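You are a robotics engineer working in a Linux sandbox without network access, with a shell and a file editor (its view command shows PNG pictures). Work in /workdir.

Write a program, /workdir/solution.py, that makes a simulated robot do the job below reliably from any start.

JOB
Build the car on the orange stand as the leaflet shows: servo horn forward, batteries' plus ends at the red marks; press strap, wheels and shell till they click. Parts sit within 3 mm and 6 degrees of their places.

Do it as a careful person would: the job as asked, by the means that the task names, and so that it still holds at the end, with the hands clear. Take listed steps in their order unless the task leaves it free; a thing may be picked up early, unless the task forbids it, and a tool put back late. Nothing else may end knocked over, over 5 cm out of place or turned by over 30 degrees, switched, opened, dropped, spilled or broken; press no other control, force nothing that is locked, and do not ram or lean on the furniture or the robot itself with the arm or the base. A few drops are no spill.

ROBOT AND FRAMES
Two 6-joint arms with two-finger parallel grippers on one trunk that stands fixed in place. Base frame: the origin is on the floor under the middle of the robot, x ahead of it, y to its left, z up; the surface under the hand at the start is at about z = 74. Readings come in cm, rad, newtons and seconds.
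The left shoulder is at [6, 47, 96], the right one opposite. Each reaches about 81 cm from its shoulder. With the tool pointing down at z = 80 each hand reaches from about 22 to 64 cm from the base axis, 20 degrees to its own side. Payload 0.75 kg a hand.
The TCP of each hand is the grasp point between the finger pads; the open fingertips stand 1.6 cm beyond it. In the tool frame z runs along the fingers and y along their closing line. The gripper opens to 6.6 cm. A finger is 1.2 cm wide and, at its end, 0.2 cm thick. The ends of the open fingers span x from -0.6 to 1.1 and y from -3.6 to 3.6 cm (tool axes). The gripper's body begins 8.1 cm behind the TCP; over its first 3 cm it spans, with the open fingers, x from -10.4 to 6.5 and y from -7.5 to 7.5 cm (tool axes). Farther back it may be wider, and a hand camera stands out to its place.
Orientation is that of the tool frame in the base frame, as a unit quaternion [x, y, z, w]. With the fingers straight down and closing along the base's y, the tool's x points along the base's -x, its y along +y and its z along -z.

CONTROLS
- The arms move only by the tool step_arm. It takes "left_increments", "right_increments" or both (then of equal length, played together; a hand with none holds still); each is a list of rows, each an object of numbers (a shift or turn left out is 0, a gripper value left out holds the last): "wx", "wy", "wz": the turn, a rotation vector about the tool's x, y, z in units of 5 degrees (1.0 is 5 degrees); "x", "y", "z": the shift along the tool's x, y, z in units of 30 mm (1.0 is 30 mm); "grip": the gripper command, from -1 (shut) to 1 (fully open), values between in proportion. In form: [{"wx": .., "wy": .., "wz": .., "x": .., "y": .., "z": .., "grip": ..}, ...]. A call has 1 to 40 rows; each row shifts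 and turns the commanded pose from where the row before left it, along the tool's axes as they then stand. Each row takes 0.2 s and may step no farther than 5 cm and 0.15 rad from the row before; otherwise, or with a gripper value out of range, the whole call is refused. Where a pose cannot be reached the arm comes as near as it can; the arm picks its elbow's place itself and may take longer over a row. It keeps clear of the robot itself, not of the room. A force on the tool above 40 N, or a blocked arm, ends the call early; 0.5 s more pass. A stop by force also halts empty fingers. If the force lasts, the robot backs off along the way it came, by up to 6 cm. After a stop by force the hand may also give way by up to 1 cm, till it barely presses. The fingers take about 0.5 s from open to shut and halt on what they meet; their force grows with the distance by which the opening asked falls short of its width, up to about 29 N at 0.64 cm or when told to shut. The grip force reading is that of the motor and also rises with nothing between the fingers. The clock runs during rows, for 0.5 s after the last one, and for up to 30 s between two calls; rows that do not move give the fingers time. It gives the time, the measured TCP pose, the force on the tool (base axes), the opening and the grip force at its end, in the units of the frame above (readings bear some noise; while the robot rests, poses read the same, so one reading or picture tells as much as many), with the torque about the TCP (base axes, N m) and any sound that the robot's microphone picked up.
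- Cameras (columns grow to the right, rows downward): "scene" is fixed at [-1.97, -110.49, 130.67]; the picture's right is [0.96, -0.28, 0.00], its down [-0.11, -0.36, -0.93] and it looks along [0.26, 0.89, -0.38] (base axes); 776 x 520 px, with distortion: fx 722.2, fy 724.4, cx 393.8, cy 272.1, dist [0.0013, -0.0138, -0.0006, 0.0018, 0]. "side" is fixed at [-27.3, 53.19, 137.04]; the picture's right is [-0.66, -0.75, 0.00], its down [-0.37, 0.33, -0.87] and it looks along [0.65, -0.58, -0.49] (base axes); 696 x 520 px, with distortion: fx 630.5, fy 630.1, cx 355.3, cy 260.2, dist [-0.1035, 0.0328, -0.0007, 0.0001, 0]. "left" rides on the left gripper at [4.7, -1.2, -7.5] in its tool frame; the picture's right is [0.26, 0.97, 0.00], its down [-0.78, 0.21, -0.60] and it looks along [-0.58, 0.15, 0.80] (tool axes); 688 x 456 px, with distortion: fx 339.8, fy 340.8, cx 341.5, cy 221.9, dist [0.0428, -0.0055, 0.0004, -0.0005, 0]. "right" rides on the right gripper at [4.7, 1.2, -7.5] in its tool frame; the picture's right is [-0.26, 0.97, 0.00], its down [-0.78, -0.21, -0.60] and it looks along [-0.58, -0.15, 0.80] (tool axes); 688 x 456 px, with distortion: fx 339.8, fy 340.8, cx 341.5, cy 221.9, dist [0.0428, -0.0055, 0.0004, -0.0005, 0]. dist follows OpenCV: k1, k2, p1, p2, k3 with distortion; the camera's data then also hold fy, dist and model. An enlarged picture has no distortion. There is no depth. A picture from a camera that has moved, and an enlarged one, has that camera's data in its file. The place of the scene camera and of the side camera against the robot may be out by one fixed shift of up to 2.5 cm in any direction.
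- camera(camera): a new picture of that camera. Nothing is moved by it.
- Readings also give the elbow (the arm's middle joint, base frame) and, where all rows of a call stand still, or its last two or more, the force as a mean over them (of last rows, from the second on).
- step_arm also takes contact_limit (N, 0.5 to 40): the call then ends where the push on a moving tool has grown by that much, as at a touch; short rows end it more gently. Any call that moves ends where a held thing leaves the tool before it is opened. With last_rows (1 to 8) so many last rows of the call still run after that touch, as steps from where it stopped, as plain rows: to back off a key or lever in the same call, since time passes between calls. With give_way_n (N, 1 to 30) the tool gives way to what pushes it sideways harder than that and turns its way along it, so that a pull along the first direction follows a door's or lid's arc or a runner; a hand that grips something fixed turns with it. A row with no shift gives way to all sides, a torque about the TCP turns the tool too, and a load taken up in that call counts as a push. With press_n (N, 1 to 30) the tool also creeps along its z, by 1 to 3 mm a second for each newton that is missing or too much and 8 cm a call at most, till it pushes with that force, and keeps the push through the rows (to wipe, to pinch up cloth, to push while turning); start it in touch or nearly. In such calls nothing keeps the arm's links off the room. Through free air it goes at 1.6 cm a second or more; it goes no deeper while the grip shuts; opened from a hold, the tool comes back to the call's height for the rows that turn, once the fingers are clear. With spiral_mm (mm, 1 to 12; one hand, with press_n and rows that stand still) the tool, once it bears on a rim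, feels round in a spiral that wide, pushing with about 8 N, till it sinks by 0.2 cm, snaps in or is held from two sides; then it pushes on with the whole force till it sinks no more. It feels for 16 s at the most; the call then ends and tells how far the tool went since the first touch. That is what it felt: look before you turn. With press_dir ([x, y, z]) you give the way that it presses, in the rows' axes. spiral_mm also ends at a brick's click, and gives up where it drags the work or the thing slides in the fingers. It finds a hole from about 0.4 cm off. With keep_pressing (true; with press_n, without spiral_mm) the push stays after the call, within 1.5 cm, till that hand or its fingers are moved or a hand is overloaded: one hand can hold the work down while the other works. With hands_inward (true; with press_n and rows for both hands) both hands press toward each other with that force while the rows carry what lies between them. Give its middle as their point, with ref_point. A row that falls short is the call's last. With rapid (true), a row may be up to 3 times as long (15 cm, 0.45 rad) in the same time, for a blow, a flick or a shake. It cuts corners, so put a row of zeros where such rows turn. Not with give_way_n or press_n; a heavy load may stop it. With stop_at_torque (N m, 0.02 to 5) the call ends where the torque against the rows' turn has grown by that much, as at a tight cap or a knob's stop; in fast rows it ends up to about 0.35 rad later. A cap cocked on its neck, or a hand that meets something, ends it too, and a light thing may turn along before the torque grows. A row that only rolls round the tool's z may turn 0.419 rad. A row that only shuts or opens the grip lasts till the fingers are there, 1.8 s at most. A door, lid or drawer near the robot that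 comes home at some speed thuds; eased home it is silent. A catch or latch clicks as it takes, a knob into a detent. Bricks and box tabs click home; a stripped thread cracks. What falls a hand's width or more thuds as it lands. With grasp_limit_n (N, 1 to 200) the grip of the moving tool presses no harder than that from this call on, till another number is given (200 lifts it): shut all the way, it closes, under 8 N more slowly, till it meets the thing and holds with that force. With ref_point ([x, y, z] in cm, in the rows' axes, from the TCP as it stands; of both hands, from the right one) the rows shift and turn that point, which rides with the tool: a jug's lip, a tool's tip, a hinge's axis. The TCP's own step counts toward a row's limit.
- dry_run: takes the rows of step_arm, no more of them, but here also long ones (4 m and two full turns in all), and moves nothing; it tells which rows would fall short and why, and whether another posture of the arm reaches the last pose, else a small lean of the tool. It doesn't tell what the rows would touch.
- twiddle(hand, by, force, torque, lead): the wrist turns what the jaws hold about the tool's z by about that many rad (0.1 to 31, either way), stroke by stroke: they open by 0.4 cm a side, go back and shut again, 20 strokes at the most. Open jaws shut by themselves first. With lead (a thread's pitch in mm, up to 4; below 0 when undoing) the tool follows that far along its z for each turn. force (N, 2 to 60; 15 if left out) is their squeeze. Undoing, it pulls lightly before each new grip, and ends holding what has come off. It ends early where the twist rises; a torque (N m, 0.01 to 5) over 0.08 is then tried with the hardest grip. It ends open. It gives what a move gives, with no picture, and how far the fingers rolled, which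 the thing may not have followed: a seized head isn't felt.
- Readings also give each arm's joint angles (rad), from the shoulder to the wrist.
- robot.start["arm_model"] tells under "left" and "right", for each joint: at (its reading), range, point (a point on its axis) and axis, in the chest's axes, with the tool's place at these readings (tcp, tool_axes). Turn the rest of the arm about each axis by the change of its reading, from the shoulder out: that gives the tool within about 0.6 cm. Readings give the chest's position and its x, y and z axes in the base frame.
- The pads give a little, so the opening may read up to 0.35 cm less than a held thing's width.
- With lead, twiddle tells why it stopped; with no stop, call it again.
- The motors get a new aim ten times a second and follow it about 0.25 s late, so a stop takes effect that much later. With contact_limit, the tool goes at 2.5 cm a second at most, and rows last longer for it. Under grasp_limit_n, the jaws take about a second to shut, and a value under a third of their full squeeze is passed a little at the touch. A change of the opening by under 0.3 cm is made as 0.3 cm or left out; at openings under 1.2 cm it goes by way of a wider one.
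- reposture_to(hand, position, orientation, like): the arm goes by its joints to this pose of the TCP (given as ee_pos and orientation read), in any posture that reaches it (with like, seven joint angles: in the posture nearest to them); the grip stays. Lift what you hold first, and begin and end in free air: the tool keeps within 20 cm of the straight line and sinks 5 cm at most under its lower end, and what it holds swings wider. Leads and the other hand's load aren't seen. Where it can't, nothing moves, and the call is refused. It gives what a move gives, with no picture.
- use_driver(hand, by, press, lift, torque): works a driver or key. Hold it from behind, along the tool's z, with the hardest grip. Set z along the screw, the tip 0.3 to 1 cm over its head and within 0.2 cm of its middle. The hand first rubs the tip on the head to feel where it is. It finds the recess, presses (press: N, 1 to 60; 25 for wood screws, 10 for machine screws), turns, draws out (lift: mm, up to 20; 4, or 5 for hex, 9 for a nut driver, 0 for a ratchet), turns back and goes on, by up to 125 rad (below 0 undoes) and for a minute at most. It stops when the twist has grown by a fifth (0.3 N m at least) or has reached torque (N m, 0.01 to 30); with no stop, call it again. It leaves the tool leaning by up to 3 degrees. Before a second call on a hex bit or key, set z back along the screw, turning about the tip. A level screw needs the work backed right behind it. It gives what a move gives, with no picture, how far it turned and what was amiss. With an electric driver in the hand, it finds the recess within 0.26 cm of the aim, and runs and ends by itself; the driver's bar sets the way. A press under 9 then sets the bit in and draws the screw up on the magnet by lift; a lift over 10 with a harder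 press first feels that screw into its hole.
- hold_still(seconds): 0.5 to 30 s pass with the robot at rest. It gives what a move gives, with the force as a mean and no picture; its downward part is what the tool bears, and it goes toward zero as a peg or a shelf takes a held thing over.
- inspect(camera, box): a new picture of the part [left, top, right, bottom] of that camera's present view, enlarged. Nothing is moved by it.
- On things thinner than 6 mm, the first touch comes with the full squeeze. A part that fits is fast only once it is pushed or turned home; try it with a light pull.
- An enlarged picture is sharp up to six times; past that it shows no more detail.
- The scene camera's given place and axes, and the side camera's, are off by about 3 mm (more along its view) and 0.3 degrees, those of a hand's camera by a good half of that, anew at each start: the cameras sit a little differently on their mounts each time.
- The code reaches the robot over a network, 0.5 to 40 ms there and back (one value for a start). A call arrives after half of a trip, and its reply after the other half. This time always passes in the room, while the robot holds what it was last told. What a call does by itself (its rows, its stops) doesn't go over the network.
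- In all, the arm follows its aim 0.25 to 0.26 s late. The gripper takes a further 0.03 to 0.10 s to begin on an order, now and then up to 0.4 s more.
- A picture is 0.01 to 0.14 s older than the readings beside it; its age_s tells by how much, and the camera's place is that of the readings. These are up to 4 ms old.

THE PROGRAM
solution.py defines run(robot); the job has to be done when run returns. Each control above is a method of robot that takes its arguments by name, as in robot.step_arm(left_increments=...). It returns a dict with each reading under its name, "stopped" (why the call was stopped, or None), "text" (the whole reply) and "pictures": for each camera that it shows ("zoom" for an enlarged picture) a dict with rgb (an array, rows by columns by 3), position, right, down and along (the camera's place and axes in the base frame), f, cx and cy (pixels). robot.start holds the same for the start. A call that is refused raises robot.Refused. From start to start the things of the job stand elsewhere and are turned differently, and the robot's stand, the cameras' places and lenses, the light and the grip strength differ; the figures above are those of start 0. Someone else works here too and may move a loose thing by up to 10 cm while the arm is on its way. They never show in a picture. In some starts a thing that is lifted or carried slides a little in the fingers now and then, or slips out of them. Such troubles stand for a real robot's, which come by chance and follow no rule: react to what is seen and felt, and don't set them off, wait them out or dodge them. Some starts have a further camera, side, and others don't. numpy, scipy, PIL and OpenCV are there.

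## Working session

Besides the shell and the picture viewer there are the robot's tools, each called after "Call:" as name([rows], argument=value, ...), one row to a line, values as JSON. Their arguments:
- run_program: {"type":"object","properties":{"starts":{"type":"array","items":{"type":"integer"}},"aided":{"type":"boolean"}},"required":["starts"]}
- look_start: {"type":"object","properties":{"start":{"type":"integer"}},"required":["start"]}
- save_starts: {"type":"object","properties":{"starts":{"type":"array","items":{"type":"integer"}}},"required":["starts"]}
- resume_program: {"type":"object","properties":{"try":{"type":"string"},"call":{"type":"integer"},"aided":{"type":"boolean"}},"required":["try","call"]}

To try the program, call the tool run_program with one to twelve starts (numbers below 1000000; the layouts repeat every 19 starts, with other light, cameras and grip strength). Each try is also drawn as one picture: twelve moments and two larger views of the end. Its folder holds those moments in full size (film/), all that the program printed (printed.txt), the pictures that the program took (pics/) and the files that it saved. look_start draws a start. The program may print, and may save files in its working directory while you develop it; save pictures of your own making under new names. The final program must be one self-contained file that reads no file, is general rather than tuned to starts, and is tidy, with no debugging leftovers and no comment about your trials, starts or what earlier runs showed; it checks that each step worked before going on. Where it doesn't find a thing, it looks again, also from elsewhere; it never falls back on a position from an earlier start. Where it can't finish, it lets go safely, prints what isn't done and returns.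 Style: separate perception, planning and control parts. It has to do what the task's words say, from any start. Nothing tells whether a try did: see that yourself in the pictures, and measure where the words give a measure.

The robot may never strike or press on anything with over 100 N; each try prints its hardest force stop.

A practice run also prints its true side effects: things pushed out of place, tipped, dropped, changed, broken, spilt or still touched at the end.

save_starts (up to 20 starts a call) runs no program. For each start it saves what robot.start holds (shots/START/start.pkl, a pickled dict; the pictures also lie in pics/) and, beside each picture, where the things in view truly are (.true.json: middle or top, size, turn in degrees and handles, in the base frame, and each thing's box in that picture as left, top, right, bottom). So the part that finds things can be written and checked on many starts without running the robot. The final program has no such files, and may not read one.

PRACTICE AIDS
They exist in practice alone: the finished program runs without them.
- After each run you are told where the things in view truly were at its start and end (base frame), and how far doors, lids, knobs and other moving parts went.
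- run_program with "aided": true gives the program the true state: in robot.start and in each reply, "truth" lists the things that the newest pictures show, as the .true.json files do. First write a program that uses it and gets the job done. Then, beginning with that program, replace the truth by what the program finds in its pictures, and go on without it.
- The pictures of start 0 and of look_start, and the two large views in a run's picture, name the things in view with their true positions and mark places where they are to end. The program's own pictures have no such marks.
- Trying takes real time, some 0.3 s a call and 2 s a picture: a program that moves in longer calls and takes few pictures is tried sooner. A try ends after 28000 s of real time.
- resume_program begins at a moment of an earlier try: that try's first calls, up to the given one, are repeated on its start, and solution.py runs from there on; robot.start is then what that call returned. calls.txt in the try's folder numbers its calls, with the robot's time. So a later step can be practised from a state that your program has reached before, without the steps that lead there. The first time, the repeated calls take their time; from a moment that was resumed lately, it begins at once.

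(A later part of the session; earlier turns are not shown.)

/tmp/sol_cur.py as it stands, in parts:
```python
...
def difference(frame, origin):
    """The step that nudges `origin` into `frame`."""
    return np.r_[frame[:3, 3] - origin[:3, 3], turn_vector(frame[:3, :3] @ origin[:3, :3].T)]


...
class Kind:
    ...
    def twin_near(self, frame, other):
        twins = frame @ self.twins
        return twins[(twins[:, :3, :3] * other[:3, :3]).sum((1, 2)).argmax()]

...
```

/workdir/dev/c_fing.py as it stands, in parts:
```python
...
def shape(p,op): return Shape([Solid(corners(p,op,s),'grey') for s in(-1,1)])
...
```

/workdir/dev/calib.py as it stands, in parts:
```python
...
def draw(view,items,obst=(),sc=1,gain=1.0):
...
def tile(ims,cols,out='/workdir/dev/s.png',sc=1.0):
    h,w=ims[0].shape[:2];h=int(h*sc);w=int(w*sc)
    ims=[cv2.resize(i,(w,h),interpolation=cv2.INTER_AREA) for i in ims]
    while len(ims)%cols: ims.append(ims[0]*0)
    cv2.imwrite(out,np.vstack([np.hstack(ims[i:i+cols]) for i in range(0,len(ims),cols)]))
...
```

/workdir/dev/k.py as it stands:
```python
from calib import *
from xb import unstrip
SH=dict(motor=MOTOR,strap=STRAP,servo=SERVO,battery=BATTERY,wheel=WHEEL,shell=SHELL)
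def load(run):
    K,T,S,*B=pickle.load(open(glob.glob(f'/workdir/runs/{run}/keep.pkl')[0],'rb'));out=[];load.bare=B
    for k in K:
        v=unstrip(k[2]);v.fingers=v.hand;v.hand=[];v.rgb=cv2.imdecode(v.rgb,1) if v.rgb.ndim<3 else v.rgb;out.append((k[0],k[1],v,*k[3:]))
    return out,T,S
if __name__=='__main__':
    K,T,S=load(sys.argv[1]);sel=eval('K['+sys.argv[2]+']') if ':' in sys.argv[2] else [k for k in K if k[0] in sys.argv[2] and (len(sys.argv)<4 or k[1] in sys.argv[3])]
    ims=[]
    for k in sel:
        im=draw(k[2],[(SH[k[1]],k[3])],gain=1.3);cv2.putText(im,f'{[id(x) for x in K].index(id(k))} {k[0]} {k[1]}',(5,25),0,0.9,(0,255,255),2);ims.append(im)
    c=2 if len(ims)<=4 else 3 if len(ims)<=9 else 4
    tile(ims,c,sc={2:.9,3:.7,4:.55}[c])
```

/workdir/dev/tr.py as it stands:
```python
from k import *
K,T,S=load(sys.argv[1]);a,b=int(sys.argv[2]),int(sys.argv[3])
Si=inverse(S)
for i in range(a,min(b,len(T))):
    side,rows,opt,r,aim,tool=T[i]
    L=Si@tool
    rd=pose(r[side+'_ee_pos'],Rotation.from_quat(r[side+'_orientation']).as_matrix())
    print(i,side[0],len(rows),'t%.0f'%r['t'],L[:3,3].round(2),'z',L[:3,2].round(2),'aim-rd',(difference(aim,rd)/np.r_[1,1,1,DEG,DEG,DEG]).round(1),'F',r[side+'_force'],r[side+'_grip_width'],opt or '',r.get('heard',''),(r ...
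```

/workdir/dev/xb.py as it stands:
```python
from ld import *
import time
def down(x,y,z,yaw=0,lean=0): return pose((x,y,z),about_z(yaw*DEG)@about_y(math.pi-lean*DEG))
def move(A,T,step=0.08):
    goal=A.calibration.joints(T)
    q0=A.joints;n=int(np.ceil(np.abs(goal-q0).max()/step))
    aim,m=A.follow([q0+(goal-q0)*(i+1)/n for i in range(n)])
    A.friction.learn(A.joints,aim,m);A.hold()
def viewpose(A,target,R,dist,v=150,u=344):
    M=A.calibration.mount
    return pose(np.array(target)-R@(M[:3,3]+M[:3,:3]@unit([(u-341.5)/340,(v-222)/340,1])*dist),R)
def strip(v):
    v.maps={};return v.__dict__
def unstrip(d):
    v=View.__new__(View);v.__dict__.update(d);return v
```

```bash
cd /workdir; cut -c1-150 runs/025_start17/log.txt | sed -n '1,110p' | grep -v "rack\|search"; grep "^##\|^!!\|seated" runs/025_start1/log.txt | cut -c1-150 | head -50
```

```text
fingers right [-0.1   0.2  -0.39] 0.97
fingers left [-0.04 -0.06 -0.04] 0.99
stand right [37.2   1.   79.21] yaw 0 up 1.00  0.88 0.67 0.49
stand right [37.14  1.03 79.24] yaw 1 up 1.00  0.80 0.78 0.20
stand right [37.2   0.99 79.23] yaw 0 up 1.00  0.90 0.67 1.00
stand left [37.18 -0.96 79.25] yaw 0 up 1.00  0.90 0.71 0.74
leaflet [ 9.67 -2.92] 2.49
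   see shell [33.46 36.12 74.  ] yaw 147 up 1.00  0.93 0.59 0.72
   see strap [31.06 11.14 74.64] yaw 169 up 1.00  0.98 0.88 1.00
   see servo [39.92 19.43 74.85] yaw -54 up 1.00  0.89 0.71 1.00
   see battery [ 42.09 -21.99  74.92] yaw 0 up 1.00  0.76 0.70 1.00
   see battery [ 42.08 -13.62  74.92] yaw 0 up 1.00  0.87 0.66 1.00
   see battery [ 42.08 -17.83  74.92] yaw 0 up 1.00  0.77 0.69 1.00
   see battery [ 42.07 -26.18  74.92] yaw 0 up 1.00  0.89 0.73 0.88
   see motor [38.03  0.02 75.53] yaw -179 up 0.71  0.65 0.20 0.03
   see motor [23.14  7.57 74.77] yaw 159 up 1.00  0.79 0.67 0.63
## motor right True from [23.14  7.57 74.77] to [40.29  1.   80.07] cost 1.70 call 15
   see motor [23.13  7.6  74.77] yaw 158 up 1.00  0.70 0.68 1.00
    settle [-0.02 -0.11  0.17]
    settle [-0.03  0.01  0.02]
  grasp 1.85 2.00 from 3.80 [-0.05 -0.01 -0.02]
  hold [-0.04  0.    0.03] [-0.13 -1.8   0.14] 0.75 0.82 0.99
  stand [-0.03  0.01  0.04] -0.10 0.86
  room 0.21 0.85
    peck [-0.03 -0.01  0.19] [array([0.09, 0.09, 0.14]), array([-0.06, -0.02, -0.25])]
    push [-0.01 -0.01  0.06] [-7.8, -13.7, 6.1] 
  stand [0.01 0.02 0.03] -0.06 0.89
  stand [-0.03 -0.04 -0.  ] 0.05 0.88
  seated motor [-0.03 -0.05  0.04] 5.01 0.74 0.85 1.00
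## motor right True from [40.24  0.93 80.14] to [40.27  0.99 80.1 ] cost 1.65 call 42
   see motor [40.21  0.93 80.15] yaw 0 up 1.00  0.85 0.71 1.00
    settle [ 0.01 -0.06 -0.02]
  grasp 1.87 2.00 from 3.80 [-0.04 -0.08  0.02]
  hold [ 0.02 -0.01 -0.05] [ 0.3  -1.64  0.33] 0.84 0.70 0.99
  stand [0.   0.03 0.02] -0.13 0.84
  room 0.07 1.41
    peck [-0.07 -0.02  0.16] [array([ 0.12, -0.03,  0.16]), array([0.13, 0.14, 0.16])]
    push [-0.05  0.01 -0.03] [5.1, 6.5, 10.4] 
  stand [ 0.01  0.   -0.  ] -0.08 0.87
  stand [ 0.    0.01 -0.01] 0.07 0.85
  seated motor [ 0.04 -0.02 -0.06] 4.12 0.80 0.79 1.00
## motor right True from [40.31  0.98 80.05] to [40.28  1.   80.1 ] cost 1.20 call 66
   see motor [40.31  0.98 80.04] yaw 0 up 1.00  0.85 0.78 1.00
    settle [-0.14 -0.09 -0.04]
  grasp 2.60 2.00 from 3.80 [-0.22 -0.03  0.16]
!! Setback the fingers missed the motor call 75
## motor right True from [40.31  0.98 80.04] to [40.28  1.   80.1 ] cost 1.15 call 76
   see motor [40.3   0.98 80.04] yaw 0 up 1.00  0.87 0.77 1.00
    settle [-0.14  0.1  -0.01]
  grasp 1.87 2.00 from 3.80 [-0.09 -0.04 -0.18]
  hold [-0.   -0.   -0.06] [-0.11 -1.38 -0.51] 0.78 0.70 0.99
  stand [-0.01  0.01  0.01] -0.16 0.78
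  room 0.15 0.66
    peck [-0.17 -0.1   0.12] [array([0.15, 0.08, 0.13]), array([ 0.01, -0.03, -0.13])]
    push [-0.1  -0.05  0.05] [12.2, 18.3, 11.4] 
  stand [-0. -0.  0.] -0.14 0.85
  stand [-0.03 -0.03 -0.02] -0.09 0.85
  seated motor [-0.09 -0.04  0.12] 5.06 0.84 0.66 1.00
## motor right True from [40.17  0.94 80.22] to [40.26  0.98 80.1 ] cost 1.53 call 99
   see motor [40.22  0.98 80.23] yaw 0 up 1.00  0.72 0.84 1.00
    settle [-0.02 -0.01 -0.08]
  grasp 2.60 2.00 from 3.80 [0.3  0.03 0.5 ]
!! Setback the fingers missed the motor call 109
## motor right True from [40.22  0.98 80.23] to [40.26  0.98 80.1 ] cost 1.54 call 110
   see motor [40.18  0.96 80.24] yaw 0 up 1.00  0.88 0.62 1.00
    settle [ 0.15 -0.1  -0.47]
    settle [-0.01 -0.03  0.12]
    settle [-0.01  0.14 -0.02]
    settle [ 0.09 -0.23 -0.09]
    settle [-0.07  0.07  0.11]
    settle [0.04 0.12 0.31]
    settle [ 0.14 -0.02 -0.34]
  grasp 0.00 2.00 from 3.80 [ 0.26 -0.08 -0.87]
!! Setback the fingers missed the motor call 132
## motor right True from [40.18  0.96 80.24] to [40.26  0.98 80.1 ] cost 1.59 call 133
   see motor [40.11  1.01 80.24] yaw 0 up 1.00  0.72 0.81 1.00
    settle [-0.09 -0.09  0.02]
  grasp 1.85 2.00 from 3.80 [ 0.   -0.04 -0.01]
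  hold [-0.11  0.02  0.08] [-0.08 -4.64 -0.04] 0.73 0.38 0.99
  stand [ 0.01  0.02 -0.01] -0.16 0.88
  room 0.11 0.71
    peck [0.01 0.11 0.16] [array([0.15, 0.16, 0.27]), array([0.11, 0.14, 0.1 ])]
    push [-0.02  0.1   0.  ] [3.5, 6.9, 10.2] 
  stand [0.02 0.02 0.02] -0.07 0.89
  stand [-0.01 -0.03 -0.  ] 0.05 0.87
  seated motor [-0.01  0.03 -0.11] 3.42 0.76 0.83 1.00
## motor strap left True from [31.06 11.14 74.64] to [40.29  0.99 80.42] cost 1.34 call 157
   see strap [31.05 11.12 74.64] yaw -10 up 1.00  0.97 0.88 1.00
    settle [0.1  0.01 0.01]
  grasp 2.37 2.43 from 4.23 [ 0.08  0.01 -0.  ]
  hold [-0.01 -0.01  0.22] [-0.1  -0.83 -0.24] 0.88 0.96 0.94
  stand [-0.02 -0.02  0.  ] -0.02 0.83
  room 0.19 0.70
    peck [-0.02 -0.01  0.29] [array([-0.06, -0.1 , -0.02]), array([ 0.02, -0.1 ,  0.05])]
    push [-0.01  0.03  0.14] [14.5, -21.8, 11.5] 
    press 8 [-0.01  0.04  0.14] [10.4, -14.2, 13.0] 
    press 11 [-0.01  0.04  0.13] [-1.9, 4.4, 12.9] 
    press 14 [0.02 0.03 0.05] [-5.7, 8.4, 11.2] snap
  stand [0.02 0.01 0.02] -0.06 0.86
  stand [-0.02  0.01 -0.03] -0.07 0.86
  seated motor strap [-0.03  0.01 -0.03] 0.78 0.90 0.89 0.29
## steering servo left True from [39.92 19.43 74.85] to [32.51  1.   80.1 ] cost 0.12 call 185
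## motor left False from [47.87 16.36 74.77] to [42.   -5.   74.77] cost 7.21 call 13
## motor right True from [41.95 -4.96 74.72] to [ 56.31 -14.99  80.08] cost 1.99 call 36
  seated motor [ 0.01 -0.01  0.02] 1.16 0.79 0.76 1.00
## motor strap left False from [61.72 11.66 74.63] to [42.   -7.   74.64] cost 10.04 call 61
## motor strap right True from [42.03 -7.01 74.6 ] to [ 56.29 -15.01  80.41] cost 1.97 call 81
  seated motor strap [-0.03 -0.   -0.04] 0.94 0.85 0.90 0.29
## steering servo right False from [48.9  -0.85 74.85] to [ 44.   -23.    74.85] cost 6.15 call 108
## steering servo right True from [ 44.03 -23.18  74.87] to [ 48.52 -15.    80.1 ] cost 0.09 call 127
  seated steering servo [-0.02 -0.02 -0.05] 0.47 0.85 0.75 1.00
## battery in bay 1 right True from [ 58.04 -29.62  74.92] to [ 52.04 -17.06  80.19] cost 0.88 call 150
  seated battery in bay 1 [-0.03  0.02  0.  ] 1.12 0.90 0.76 0.99
## battery in bay 3 right True from [ 58.09 -42.17  74.92] to [ 52.03 -14.33  80.19] cost 1.96 call 177
  seated battery in bay 3 [-0.01  0.02  0.02] 2.52 0.94 0.46 0.97
  seated battery in bay 1 [-0.06  0.05 -0.04] 1.60 0.92 0.65 0.98
## battery in bay 2 right True from [ 58.06 -33.83  74.92] to [ 52.42 -15.7   80.18] cost 0.64 call 207
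  seated battery in bay 2 [-0.   -0.03 -0.  ] 0.49 0.92 0.68 0.98
  seated battery in bay 1 [-0.05 -0.04  0.01] 2.31 0.92 0.62 1.00
  seated battery in bay 3 [-0.05  0.04  0.02] 0.71 0.88 0.61 1.00
## battery in bay 4 right True from [ 58.07 -37.99  74.92] to [ 52.4  -12.96  80.19] cost 0.65 call 240
  seated battery in bay 4 [ 0.05  0.03 -0.  ] 1.23 0.87 0.70 0.99
  seated battery in bay 2 [0.   0.   0.01] 0.99 0.87 0.64 0.98
  seated battery in bay 1 [-0.07 -0.05 -0.07] 0.64 0.93 0.81 0.92
  seated battery in bay 3 [-0.14  0.02  0.  ] 2.28 0.88 0.59 0.98
## front left wheel right True from [ 43.99 -29.64  75.63] to [ 48.57 -18.02  80.03] cost 1.14 call 268
  seated front left wheel [-0.03  0.01  0.01] 0.53 0.94 0.97 0.87
## rear left wheel right True from [ 43.99 -34.24  75.63] to [ 58.02 -17.98  80.02] cost 0.89 call 323
  seated rear left wheel [-0.04  0.01 -0.01] 0.76 0.96 0.96 0.88
## front right wheel right True from [43.93 -0.3  75.63] to [ 48.6  -11.97  80.02] cost 2.41 call 352
  seated front right wheel [-0.01 -0.02  0.01] 0.60 0.93 0.90 0.87
## rear right wheel right True from [44.    4.3  75.63] to [ 58.02 -11.97  80.02] cost 3.18 call 377
  seated rear right wheel [-0.02 -0.01  0.01] 0.90 0.95 0.90 0.84
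!! Setback no shell can be reached call 403
!! Setback no shell can be reached call 406
!! Setback no shell can be reached call 408
!! Setback no shell can be reached call 410
!! Setback no shell can be reached call 412
!! Setback no shell can be reached call 414
!! Setback no shell can be reached call 416
!! Setback no shell can be reached call 418
!! Setback no shell can be reached call 420
!! Setback no shell can be reached call 422
!! Setback no shell can be reached call 424
!! Setback no shell can be reached call 426
!! Setback no shell can be reached call 428
!! Setback no shell can be reached call 430
```

```bash
cd /workdir/dev; python - <<'EOF'
from k import *
K,T,S=load('025_start4')
for i,k in enumerate(K):
    if k[1]=='battery' and k[0] in('hold','seat'): print(i,k[0],k[3][:3,3])
EOF
python tr.py 025_start4 243 257
```

```text
31 hold [40.13 -7.05 81.69]
32 seat [40.19 -7.07 79.8 ]
33 seat [40.19 -7.07 79.8 ]
35 hold [39.97 -4.24 81.69]
36 hold [40.17 -4.36 81.72]
37 hold [40.11 -4.25 81.77]
38 seat [40.21 -4.34 79.81]
39 seat [40.21 -4.34 79.81]
40 seat [40.22 -7.08 79.75]
41 seat [40.22 -7.08 79.75]
43 hold [40.42 -5.69 81.66]
44 seat [40.19 -5.67 79.76]
45 seat [40.19 -5.67 79.76]
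46 seat [40.17 -4.49 79.83]
47 seat [40.17 -4.49 79.83]
48 seat [40.18 -7.12 79.86]
49 seat [40.18 -7.12 79.86]
52 hold [40.05 -4.28 81.72]
243 r 7 t556 [-0.83 -0.68  2.17] z [ 0.12  0.   -0.99] aim-rd [ 0.3  0.4  1.6  1.3 -1.2  0.3] F [2.1, 2.0, -1.9] 0.9   
244 r 4 t557 [-1.01 -0.71  2.88] z [ 0.12 -0.   -0.99] aim-rd [ 0.5  0.8  2.8  2.6 -2.1  0.3] F [1.0, -0.4, -7.7] 0.9   
245 r 8 t560 [-0.85 -0.7   1.93] z [ 0.11 -0.   -0.99] aim-rd [ 0.2  0.   0.3  0.5 -0.6  0.1] F [-2.5, -1.3, 3.5] 0.9   
246 r 4 t561 [-0.98 -0.76  1.93] z [ 0.11 -0.   -0.99] aim-rd [ 0.1  0.5  1.4  1.4 -1.2  0.3] F [1.7, 1.6, -0.1] 0.9   
247 r 9 t563 [-0.9  -0.63  0.78] z [ 0.12 -0.   -0.99] aim-rd [ 0.   0.2  0.3  0.5 -0.3  0.2] F [3.1, 4.0, 8.1] 0.9   
248 r 1 t564 [-0.92 -0.61  0.78] z [ 0.12 -0.   -0.99] aim-rd [ 0.3  0.4  1.6  1.5 -1.2  0. ] F [-1.8, -1.4, -1.9] 0.9   
249 r 4 t565 [-1.09 -0.65  0.77] z [ 0.12 -0.   -0.99] aim-rd [-0.2  0.7  1.4  1.4 -0.7  0.5] F [3.4, -0.1, -2.0] 0.9   
250 r 4 t567 [-1.09 -0.67  0.77] z [ 0.11 -0.   -0.99] aim-rd [-0.7  0.8  1.3  1.4  0.   0.5] F [8.2, 3.8, -1.9] 0.9   
251 r 1 t567 [-1.08 -0.65  0.79] z [ 0.11 -0.   -0.99] aim-rd [ 0.3  0.4  1.5  1.4 -1.1  0.1] F [-6.2, -8.7, -2.6] 0.9   
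252 r 1 t569 [-1.17 -0.51  0.77] z [ 0.12  0.   -0.99] aim-rd [ 0.4  0.3  1.6  1.3 -1.  -0.3] F [-2.1, -1.3, -0.5] 1.25   
253 r 10 t572 [-1.12 -0.51  3.66] z [ 0.11 -0.   -0.99] aim-rd [ 0.2  0.4  1.7  1.5 -1.2  0.3] F [3.2, 3.4, -3.1] 1.21   
254 r 1 t573 [-1.12 -0.58  3.57] z [ 0.12 -0.   -0.99] aim-rd [ 0.2  0.5  1.8  1.7 -1.1  0.3] F [-5.9, -8.2, -1.9] 6.59   
255 r 9 t576 [ 0.31 -8.73  6.82] z [ 0.11  0.   -0.99] aim-rd [ 0.3  0.4  1.2  1.1 -1.4  0.3] F [-3.7, -4.3, -2.3] 6.59   
256 r 16 t581 [  4.84 -22.95  -0.91] z [-0. -0. -1.] aim-rd [ 0.5  0.2  1.   0.7 -1.4  0.3] F [-1.6, -1.9, -2.3] 6.59   
```

```bash
cd /workdir/dev; python - <<'EOF'
from k import *
K,T,S=load('025_start4')
import glob,os
ims=[K[i][2].rgb for i in (43,44,45,52)]
tile([im.copy() for im in ims],2,sc=.9)
EOF
ls ../runs/025_start4/pics | wc -l; ls ../runs/025_start4/pics | sed -n '95,135p' | tr '\n' ' '
```

```text
238
175_right.json 175_right.png 176_zoom.json 176_zoom.png 191_right.json 191_right.png 192_zoom.json 192_zoom.png 194_right.json 194_right.png 195_zoom.json 195_zoom.png 201_left.json 201_left.png 202_zoom.json 202_zoom.png 215_left.json 215_left.png 216_zoom.json 216_zoom.png 229_left.json 229_left.png 230_zoom.json 230_zoom.png 232_left.json 232_left.png 233_zoom.json 233_zoom.png 239_right.json 239_right.png 240_zoom.json 240_zoom.png 253_right.json 253_right.png 254_zoom.json 254_zoom.png 269_right.json 269_right.png 270_zoom.json 270_zoom.png 272_right.json 
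```

View /workdir/dev/s.png

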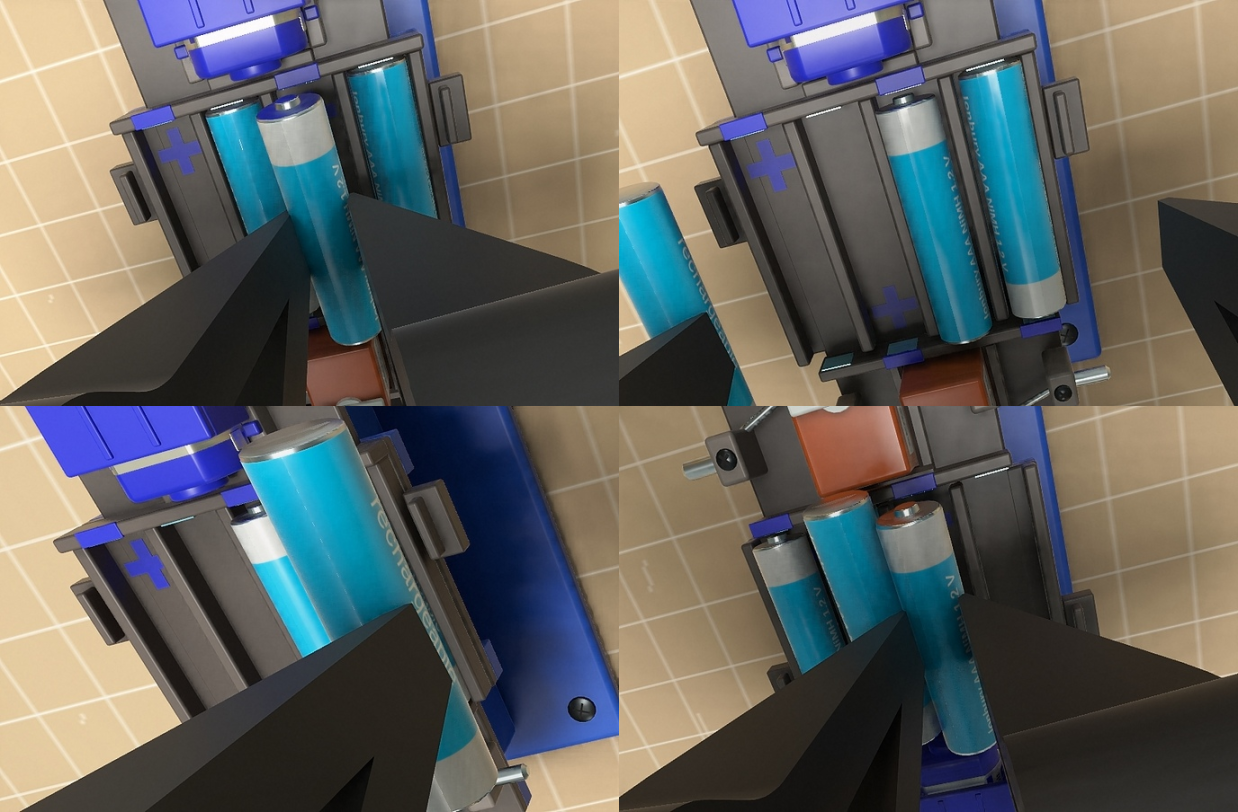

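```bash
cd /workdir/dev; cat tr.py | tail -8; python tr.py 025_start17 69 75;  python tr.py 025_start17 103 109; python - <<'EOF'
from k import *
K,T,S=load('025_start17')
ims=[]
for i,k in enumerate(K):
    if k[1]=='motor' and k[0]=='seat':
        seat=S@STEPS[0].seat
        f=MOTORS.twin_near(k[3],seat);d=difference(f,seat);print(i,d[:3],d[3:]/DEG)
        ims.append(draw(k[2],[(MOTOR,k[3])],gain=1.3))
tile(ims[:6],3,sc=.62)
EOF
```

```text
from k import *
K,T,S=load(sys.argv[1]);a,b=int(sys.argv[2]),int(sys.argv[3])
Si=inverse(S)
for i in range(a,min(b,len(T))):
    side,rows,opt,r,aim,tool=T[i]
    L=Si@tool
    rd=pose(r[side+'_ee_pos'],Rotation.from_quat(r[side+'_orientation']).as_matrix())
    print(i,side[0],len(rows),'t%.0f'%r['t'],L[:3,3].round(2),'z',L[:3,2].round(2),'aim-rd',(difference(aim,rd)/np.r_[1,1,1,DEG,DEG,DEG]).round(1),'F',r[side+'_force'],r[side+'_grip_width'],opt or '',r.get('heard',''),(r['stopped'] or '')[:0])
69 r 8 t191 [ 2.76 -0.24  1.55] z [ 0.19 -0.01 -0.98] aim-rd [ 0.3  0.3  0.6  1.1 -0.5 -0.2] F [-5.4, -8.8, 3.8] 3.77   
70 r 4 t192 [3.   0.07 1.58] z [ 0.2  -0.01 -0.98] aim-rd [ 0.3  0.3  0.8  1.  -0.5 -0.1] F [-1.6, -2.8, 3.4] 3.77   
71 r 7 t194 [3.04 0.09 0.69] z [ 0.19 -0.01 -0.98] aim-rd [ 0.4  0.2  0.5  0.8 -0.6 -0.2] F [-5.1, -7.0, 3.9] 3.77   
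72 r 1 t195 [3.02 0.08 0.5 ] z [ 0.19 -0.01 -0.98] aim-rd [ 0.3  0.5  2.   1.7 -1.   0. ] F [9.3, 15.4, -0.5] 3.77   
73 r 1 t196 [3.01 0.04 0.48] z [ 0.19 -0.01 -0.98] aim-rd [ 0.3  0.5  2.1  1.7 -1.2 -0.1] F [1.7, 4.5, -0.2] 2.6   
74 r 1 t197 [2.99 0.05 0.49] z [ 0.19 -0.01 -0.98] aim-rd [ 0.3  0.5  2.   1.7 -1.2  0. ] F [3.4, 4.1, -2.2] 3.8   
103 r 9 t258 [ 2.74 -0.03  1.95] z [ 0.19 -0.   -0.98] aim-rd [ 0.2  0.   0.4  0.2 -0.4 -0.2] F [0.4, 1.0, 5.4] 3.8   
104 r 4 t259 [ 2.89 -0.05  2.02] z [ 0.19  0.   -0.98] aim-rd [ 0.5  0.5  2.2  2.  -1.4 -0.2] F [-6.5, -8.5, -4.4] 3.8   
105 r 9 t262 [ 3.1  -0.02  0.94] z [ 0.19  0.   -0.98] aim-rd [ 0.4  0.3  0.7  0.7 -0.5 -0.3] F [-5.0, -8.7, 3.6] 3.8   
106 r 1 t262 [ 2.96 -0.21  0.45] z [ 0.18 -0.   -0.98] aim-rd [ 0.4  0.6  2.5  1.9 -1.4 -0.1] F [11.5, 16.7, -1.6] 3.8   
107 r 1 t263 [2.9  0.02 0.31] z [ 0.19  0.01 -0.98] aim-rd [ 0.5  0.4  2.6  1.4 -1.  -0. ] F [12.6, 19.0, 0.5] 2.6   
108 r 1 t264 [ 2.72 -0.29  0.31] z [ 0.18 -0.01 -0.98] aim-rd [ 0.7  0.7  2.6  2.2 -1.5 -0.1] F [-5.4, -8.1, -4.1] 3.8   
16 [-0.06 -0.05  0.06] [-1.15  4.92 -0.55]
17 [-0.06 -0.05  0.06] [-1.15  4.92 -0.55]
20 [ 0.02  0.01 -0.04] [-0.38 -4.04 -0.12]
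21 [ 0.02  0.01 -0.04] [-0.38 -4.04 -0.12]
25 [-0.13 -0.03  0.14] [ 0.16  5.06 -0.68]
26 [-0.13 -0.03  0.14] [ 0.16  5.06 -0.68]
31 [-0.04  0.05 -0.09] [-2.83 -1.71 -0.73]
32 [-0.04  0.05 -0.09] [-2.83 -1.71 -0.73]
```

View /workdir/dev/s.png

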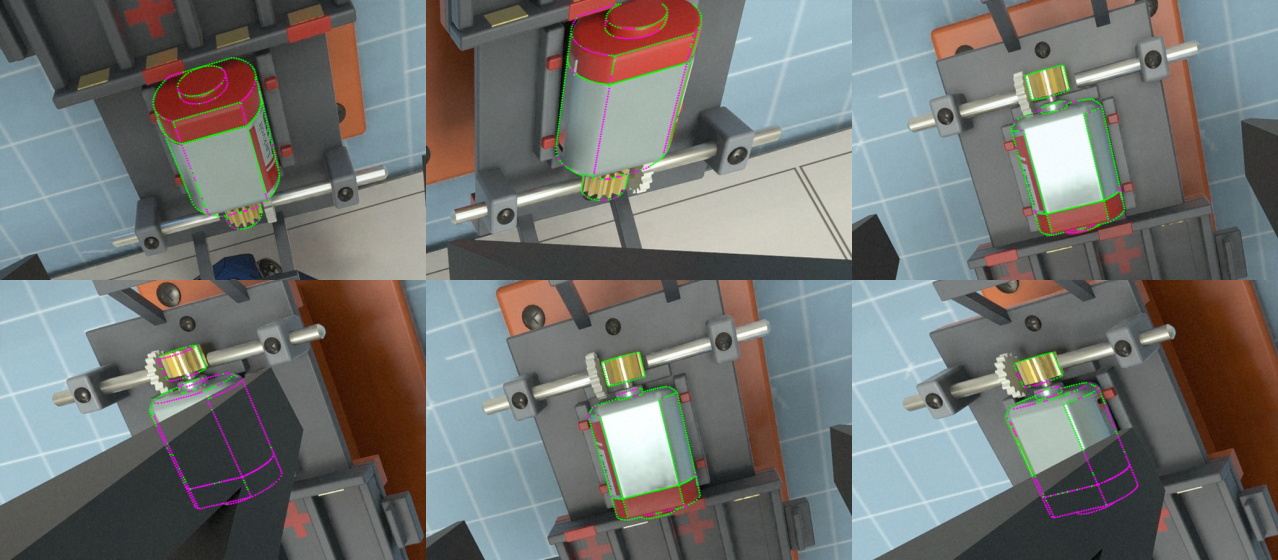

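```bash
cd /workdir/dev; tail -22 ../runs/025_start17/log.txt | cut -c1-140; python - <<'EOF'
from k import *
K,T,S=load('025_start1');b=load.bare[0]
for i in range(b.shape[0]-1,20,-2): print('%3d'%(18+i/2),''.join('#' if v else '.' for v in b[i,::-1][::2]))
print(S[:3,3])
EOF
cat ../shots/1/pics/*right.true.json | head -c 600
```

```text
  room 0.24 0.32
    peck [-0.03  0.18  0.04] [array([0.14, 0.04, 0.14]), array([ 0.12, -0.06,  0.04])]
    push [0.02 0.1  0.06] [6.3, -2.5, 0.0] 
    press 8 [0.04 0.07 0.09] [-8.7, 18.1, -1.8] 
    press 11 [-0.   -0.02  0.09] [-4.8, 15.3, -0.4] snap
  stand [0.02 0.   0.02] -0.14 0.84
  stand [ 0.03 -0.01  0.01] 0.04 0.90
  seated rear right wheel [-0.04 -0.    0.  ] 0.75 0.97 0.94 0.88
## body shell left True from [33.46 36.12 74.  ] to [37.21  0.99 79.24] cost 0.61 call 439
   see shell [33.46 36.11 74.  ] yaw 147 up 1.00  0.91 0.77 0.69
    settle [-0.08 -0.03 -0.02]
  grasp 4.45 4.63 from 6.43 [-0.13 -0.04 -0.01]
  hold [-0.11  0.03  0.03] [-0.28  0.25 -0.06] 0.94 0.71 0.60
  stand [0. 0. 0.] -0.04 0.00
  room 1.13 0.44
    peck [-0.02  0.07  0.31] [array([-0.12,  0.2 , -0.18]), array([-0.04, -0.07, -0.1 ])]
    push [-0.09  0.04  0.1 ] [-9.4, 13.4, 4.3] 
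    press 8 [-0.09  0.04  0.08] [-7.5, 13.7, 8.4] 
    press 11 [-0.09 -0.01 -0.05] [8.8, -12.8, 15.3] snap
  stand [0. 0. 0.] -0.04 0.00
  stand [-0.01 -0.03 -0.  ] -0.02 0.97
  seated body shell [-0.05 -0.01 -0.07] 0.50 0.90 0.61 0.77
 71 ...............#.......##############################..............................................###########
 70 .......................###############################.............................................###########
 69 ........................##############################............................................############
 68 .........................#############################............................................############
 67 .........................#############################............................................############
 66 ..........................############################.......#...................................#############
 65 .............#.............###########################...........................................#############
 64 .............#####.........###########################.....#....................................##############
 63 .............#########.....###########################..........................##############################
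 62 .............#############.############################################..#####################################
 61 .............#################################################################################################
 60 .............############....#####################################........#########................###########
 59 .............##########......#####################################........#########................###########
 58 .............#########.......#####################################........#########................###########
 57 .............########.........####################################........#########................###########
 56 .............#########........####################################........#########................###########
 55 .............#########.........###################################........#########................###########
 54 .............#########.........###################################........####################################
 53 .............##########........###################################........####################################
 52 ..............#########.........##################################........####################################
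 51 ................#######.........##################################........####################################
 50 .................#######........##################################........####################################
 49 ..................######........##################################........####################################
 48 ...................#####........##################################........####################################
 47 ....................####.........#################################........####################################
 46 ................................##################################........####################################
 45 ..............................###################........##########################........###################
 44 ...............................##################........##########################........###################
 43 ................................#################........##########################........###################
 42 ..................................###############........##########################........###################
 41 ...................................###########################################################################
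 40 ....................................###########.....##########################################################
 39 ......................................######...........#####################################################..
 38 .......................................#..................#################################################...
 37 ..............................................................############################################....
 36 ..............................................................................................................
 35 ..............................................................................................................
 34 ..............................................................................................................
 33 ..............................................................................................................
 32 ..............................................................................................................
 31 ..............................................................................................................
 30 ..............................................................................................................
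 29 ..............................................................................................................
 28 ..............................................................................................................
[ 53.17 -14.96  79.22]
{"time_s": 0.0, "things": [{"name": "club motor", "centre": [48.4, 16.8, 74.8], "size": [3.2, 2.0, 1.5], "yaw": -90.0, "tilt": 0, "foot_top_z": [74.0, 75.5]}, {"name": "steering servo", "centre": [49.4, -0.9, 74.9], "size": [1.6, 2.0, 1.9], "yaw": -79.0, "tilt": 0, "foot_top_z": [74.0, 75.9], "box": [541, 110, 567, 121]}, {"name": "race battery", "centre": [58.5, -29.6, 74.9], "size": [1.0, 1.0, 4.4], "yaw": 90.0, "tilt": 90, "foot_top_z": [74.3, 75.5], "box": [297, 231, 315, 261]}, {"name": "race battery", "centre": [58.5, -33.8, 74.9], "size": [1.0, 1.0, 4.4], "yaw": 90.0, "tilt": 90, "foot_
```

```bash
cd /workdir/dev; ls; grep -l plan_move *.py; cat ../shots/1/pics/*scene.true.json | python -c "
import json,sys
for t in json.load(sys.stdin)['things']: print(t['name'],t['centre'],t['size'],t['yaw'],t['tilt'])"
```

```text
__pycache__
ax.py
base.py
c_chassis.py
c_fing.py
c_parts.py
c_parts2.py
calib.py
chassis.pkl
em.py
fingers.pkl
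grid0.py
hy.py
hy2.py
k.py
kp.py
ld.py
lst.py
m_left.png
m_right.png
m_scene.png
mont.py
o1.py
o10.py
o2.py
o3.py
o4.py
o5.py
o6.py
o7.py
o8.py
o9.py
ortho.py
p1.py
p_motor.png
p_servo.png
p_shell.png
p_strap.png
parts3.pkl
s.png
s2.png
sheet.py
show.py
src_ctx4
src_ctx5
survey3.pkl
sysid.py
sysid2.py
t1.py
t2.py
t3.py
t4.py
t5.py
t6.py
tr.py
x1.py
x2.py
xb.py
club motor [48.4, 16.8, 74.8] [3.2, 2.0, 1.5] -90.0 0
steering servo [49.4, -0.9, 74.9] [1.6, 2.0, 1.9] -79.0 0
race battery [58.5, -29.6, 74.9] [1.0, 1.0, 4.4] 90.0 90
race battery [58.5, -33.8, 74.9] [1.0, 1.0, 4.4] 90.0 90
race battery [58.5, -38.0, 74.9] [1.0, 1.0, 4.4] 90.0 90
race battery [58.5, -42.2, 74.9] [1.0, 1.0, 4.4] 90.0 90
motor strap [62.2, 11.6, 74.6] [2.5, 1.2, 1.3] 51.0 0
race wheel [44.5, -29.7, 75.6] [2.5, 2.5, 1.0] 0.0 90
race wheel [44.5, -34.3, 75.6] [2.5, 2.5, 1.0] 0.0 90
race wheel [44.5, 4.3, 75.6] [2.5, 2.5, 1.0] 180.0 90
race wheel [44.5, -0.3, 75.6] [2.5, 2.5, 1.0] 180.0 90
blue body shell [53.3, 26.9, 75.9] [7.5, 15.0, 3.8] -73.0 0
model car leaflet [70.7, -19.7, 88.3] [42.0, 14.5, 28.7] -88.0 0
```

```bash
cd /workdir/dev; python - <<'EOF'
from k import *
K,T,S=load('025_start1')
sel=[k for k in K if k[0]=='identify' and k[1]=='battery']
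tile([draw(k[2],[(BATTERY,k[3])],gain=1.5) for k in (sel[0],sel[4],sel[5],sel[7])],2,sc=.8)
EOF
```

```text
(no output)
```

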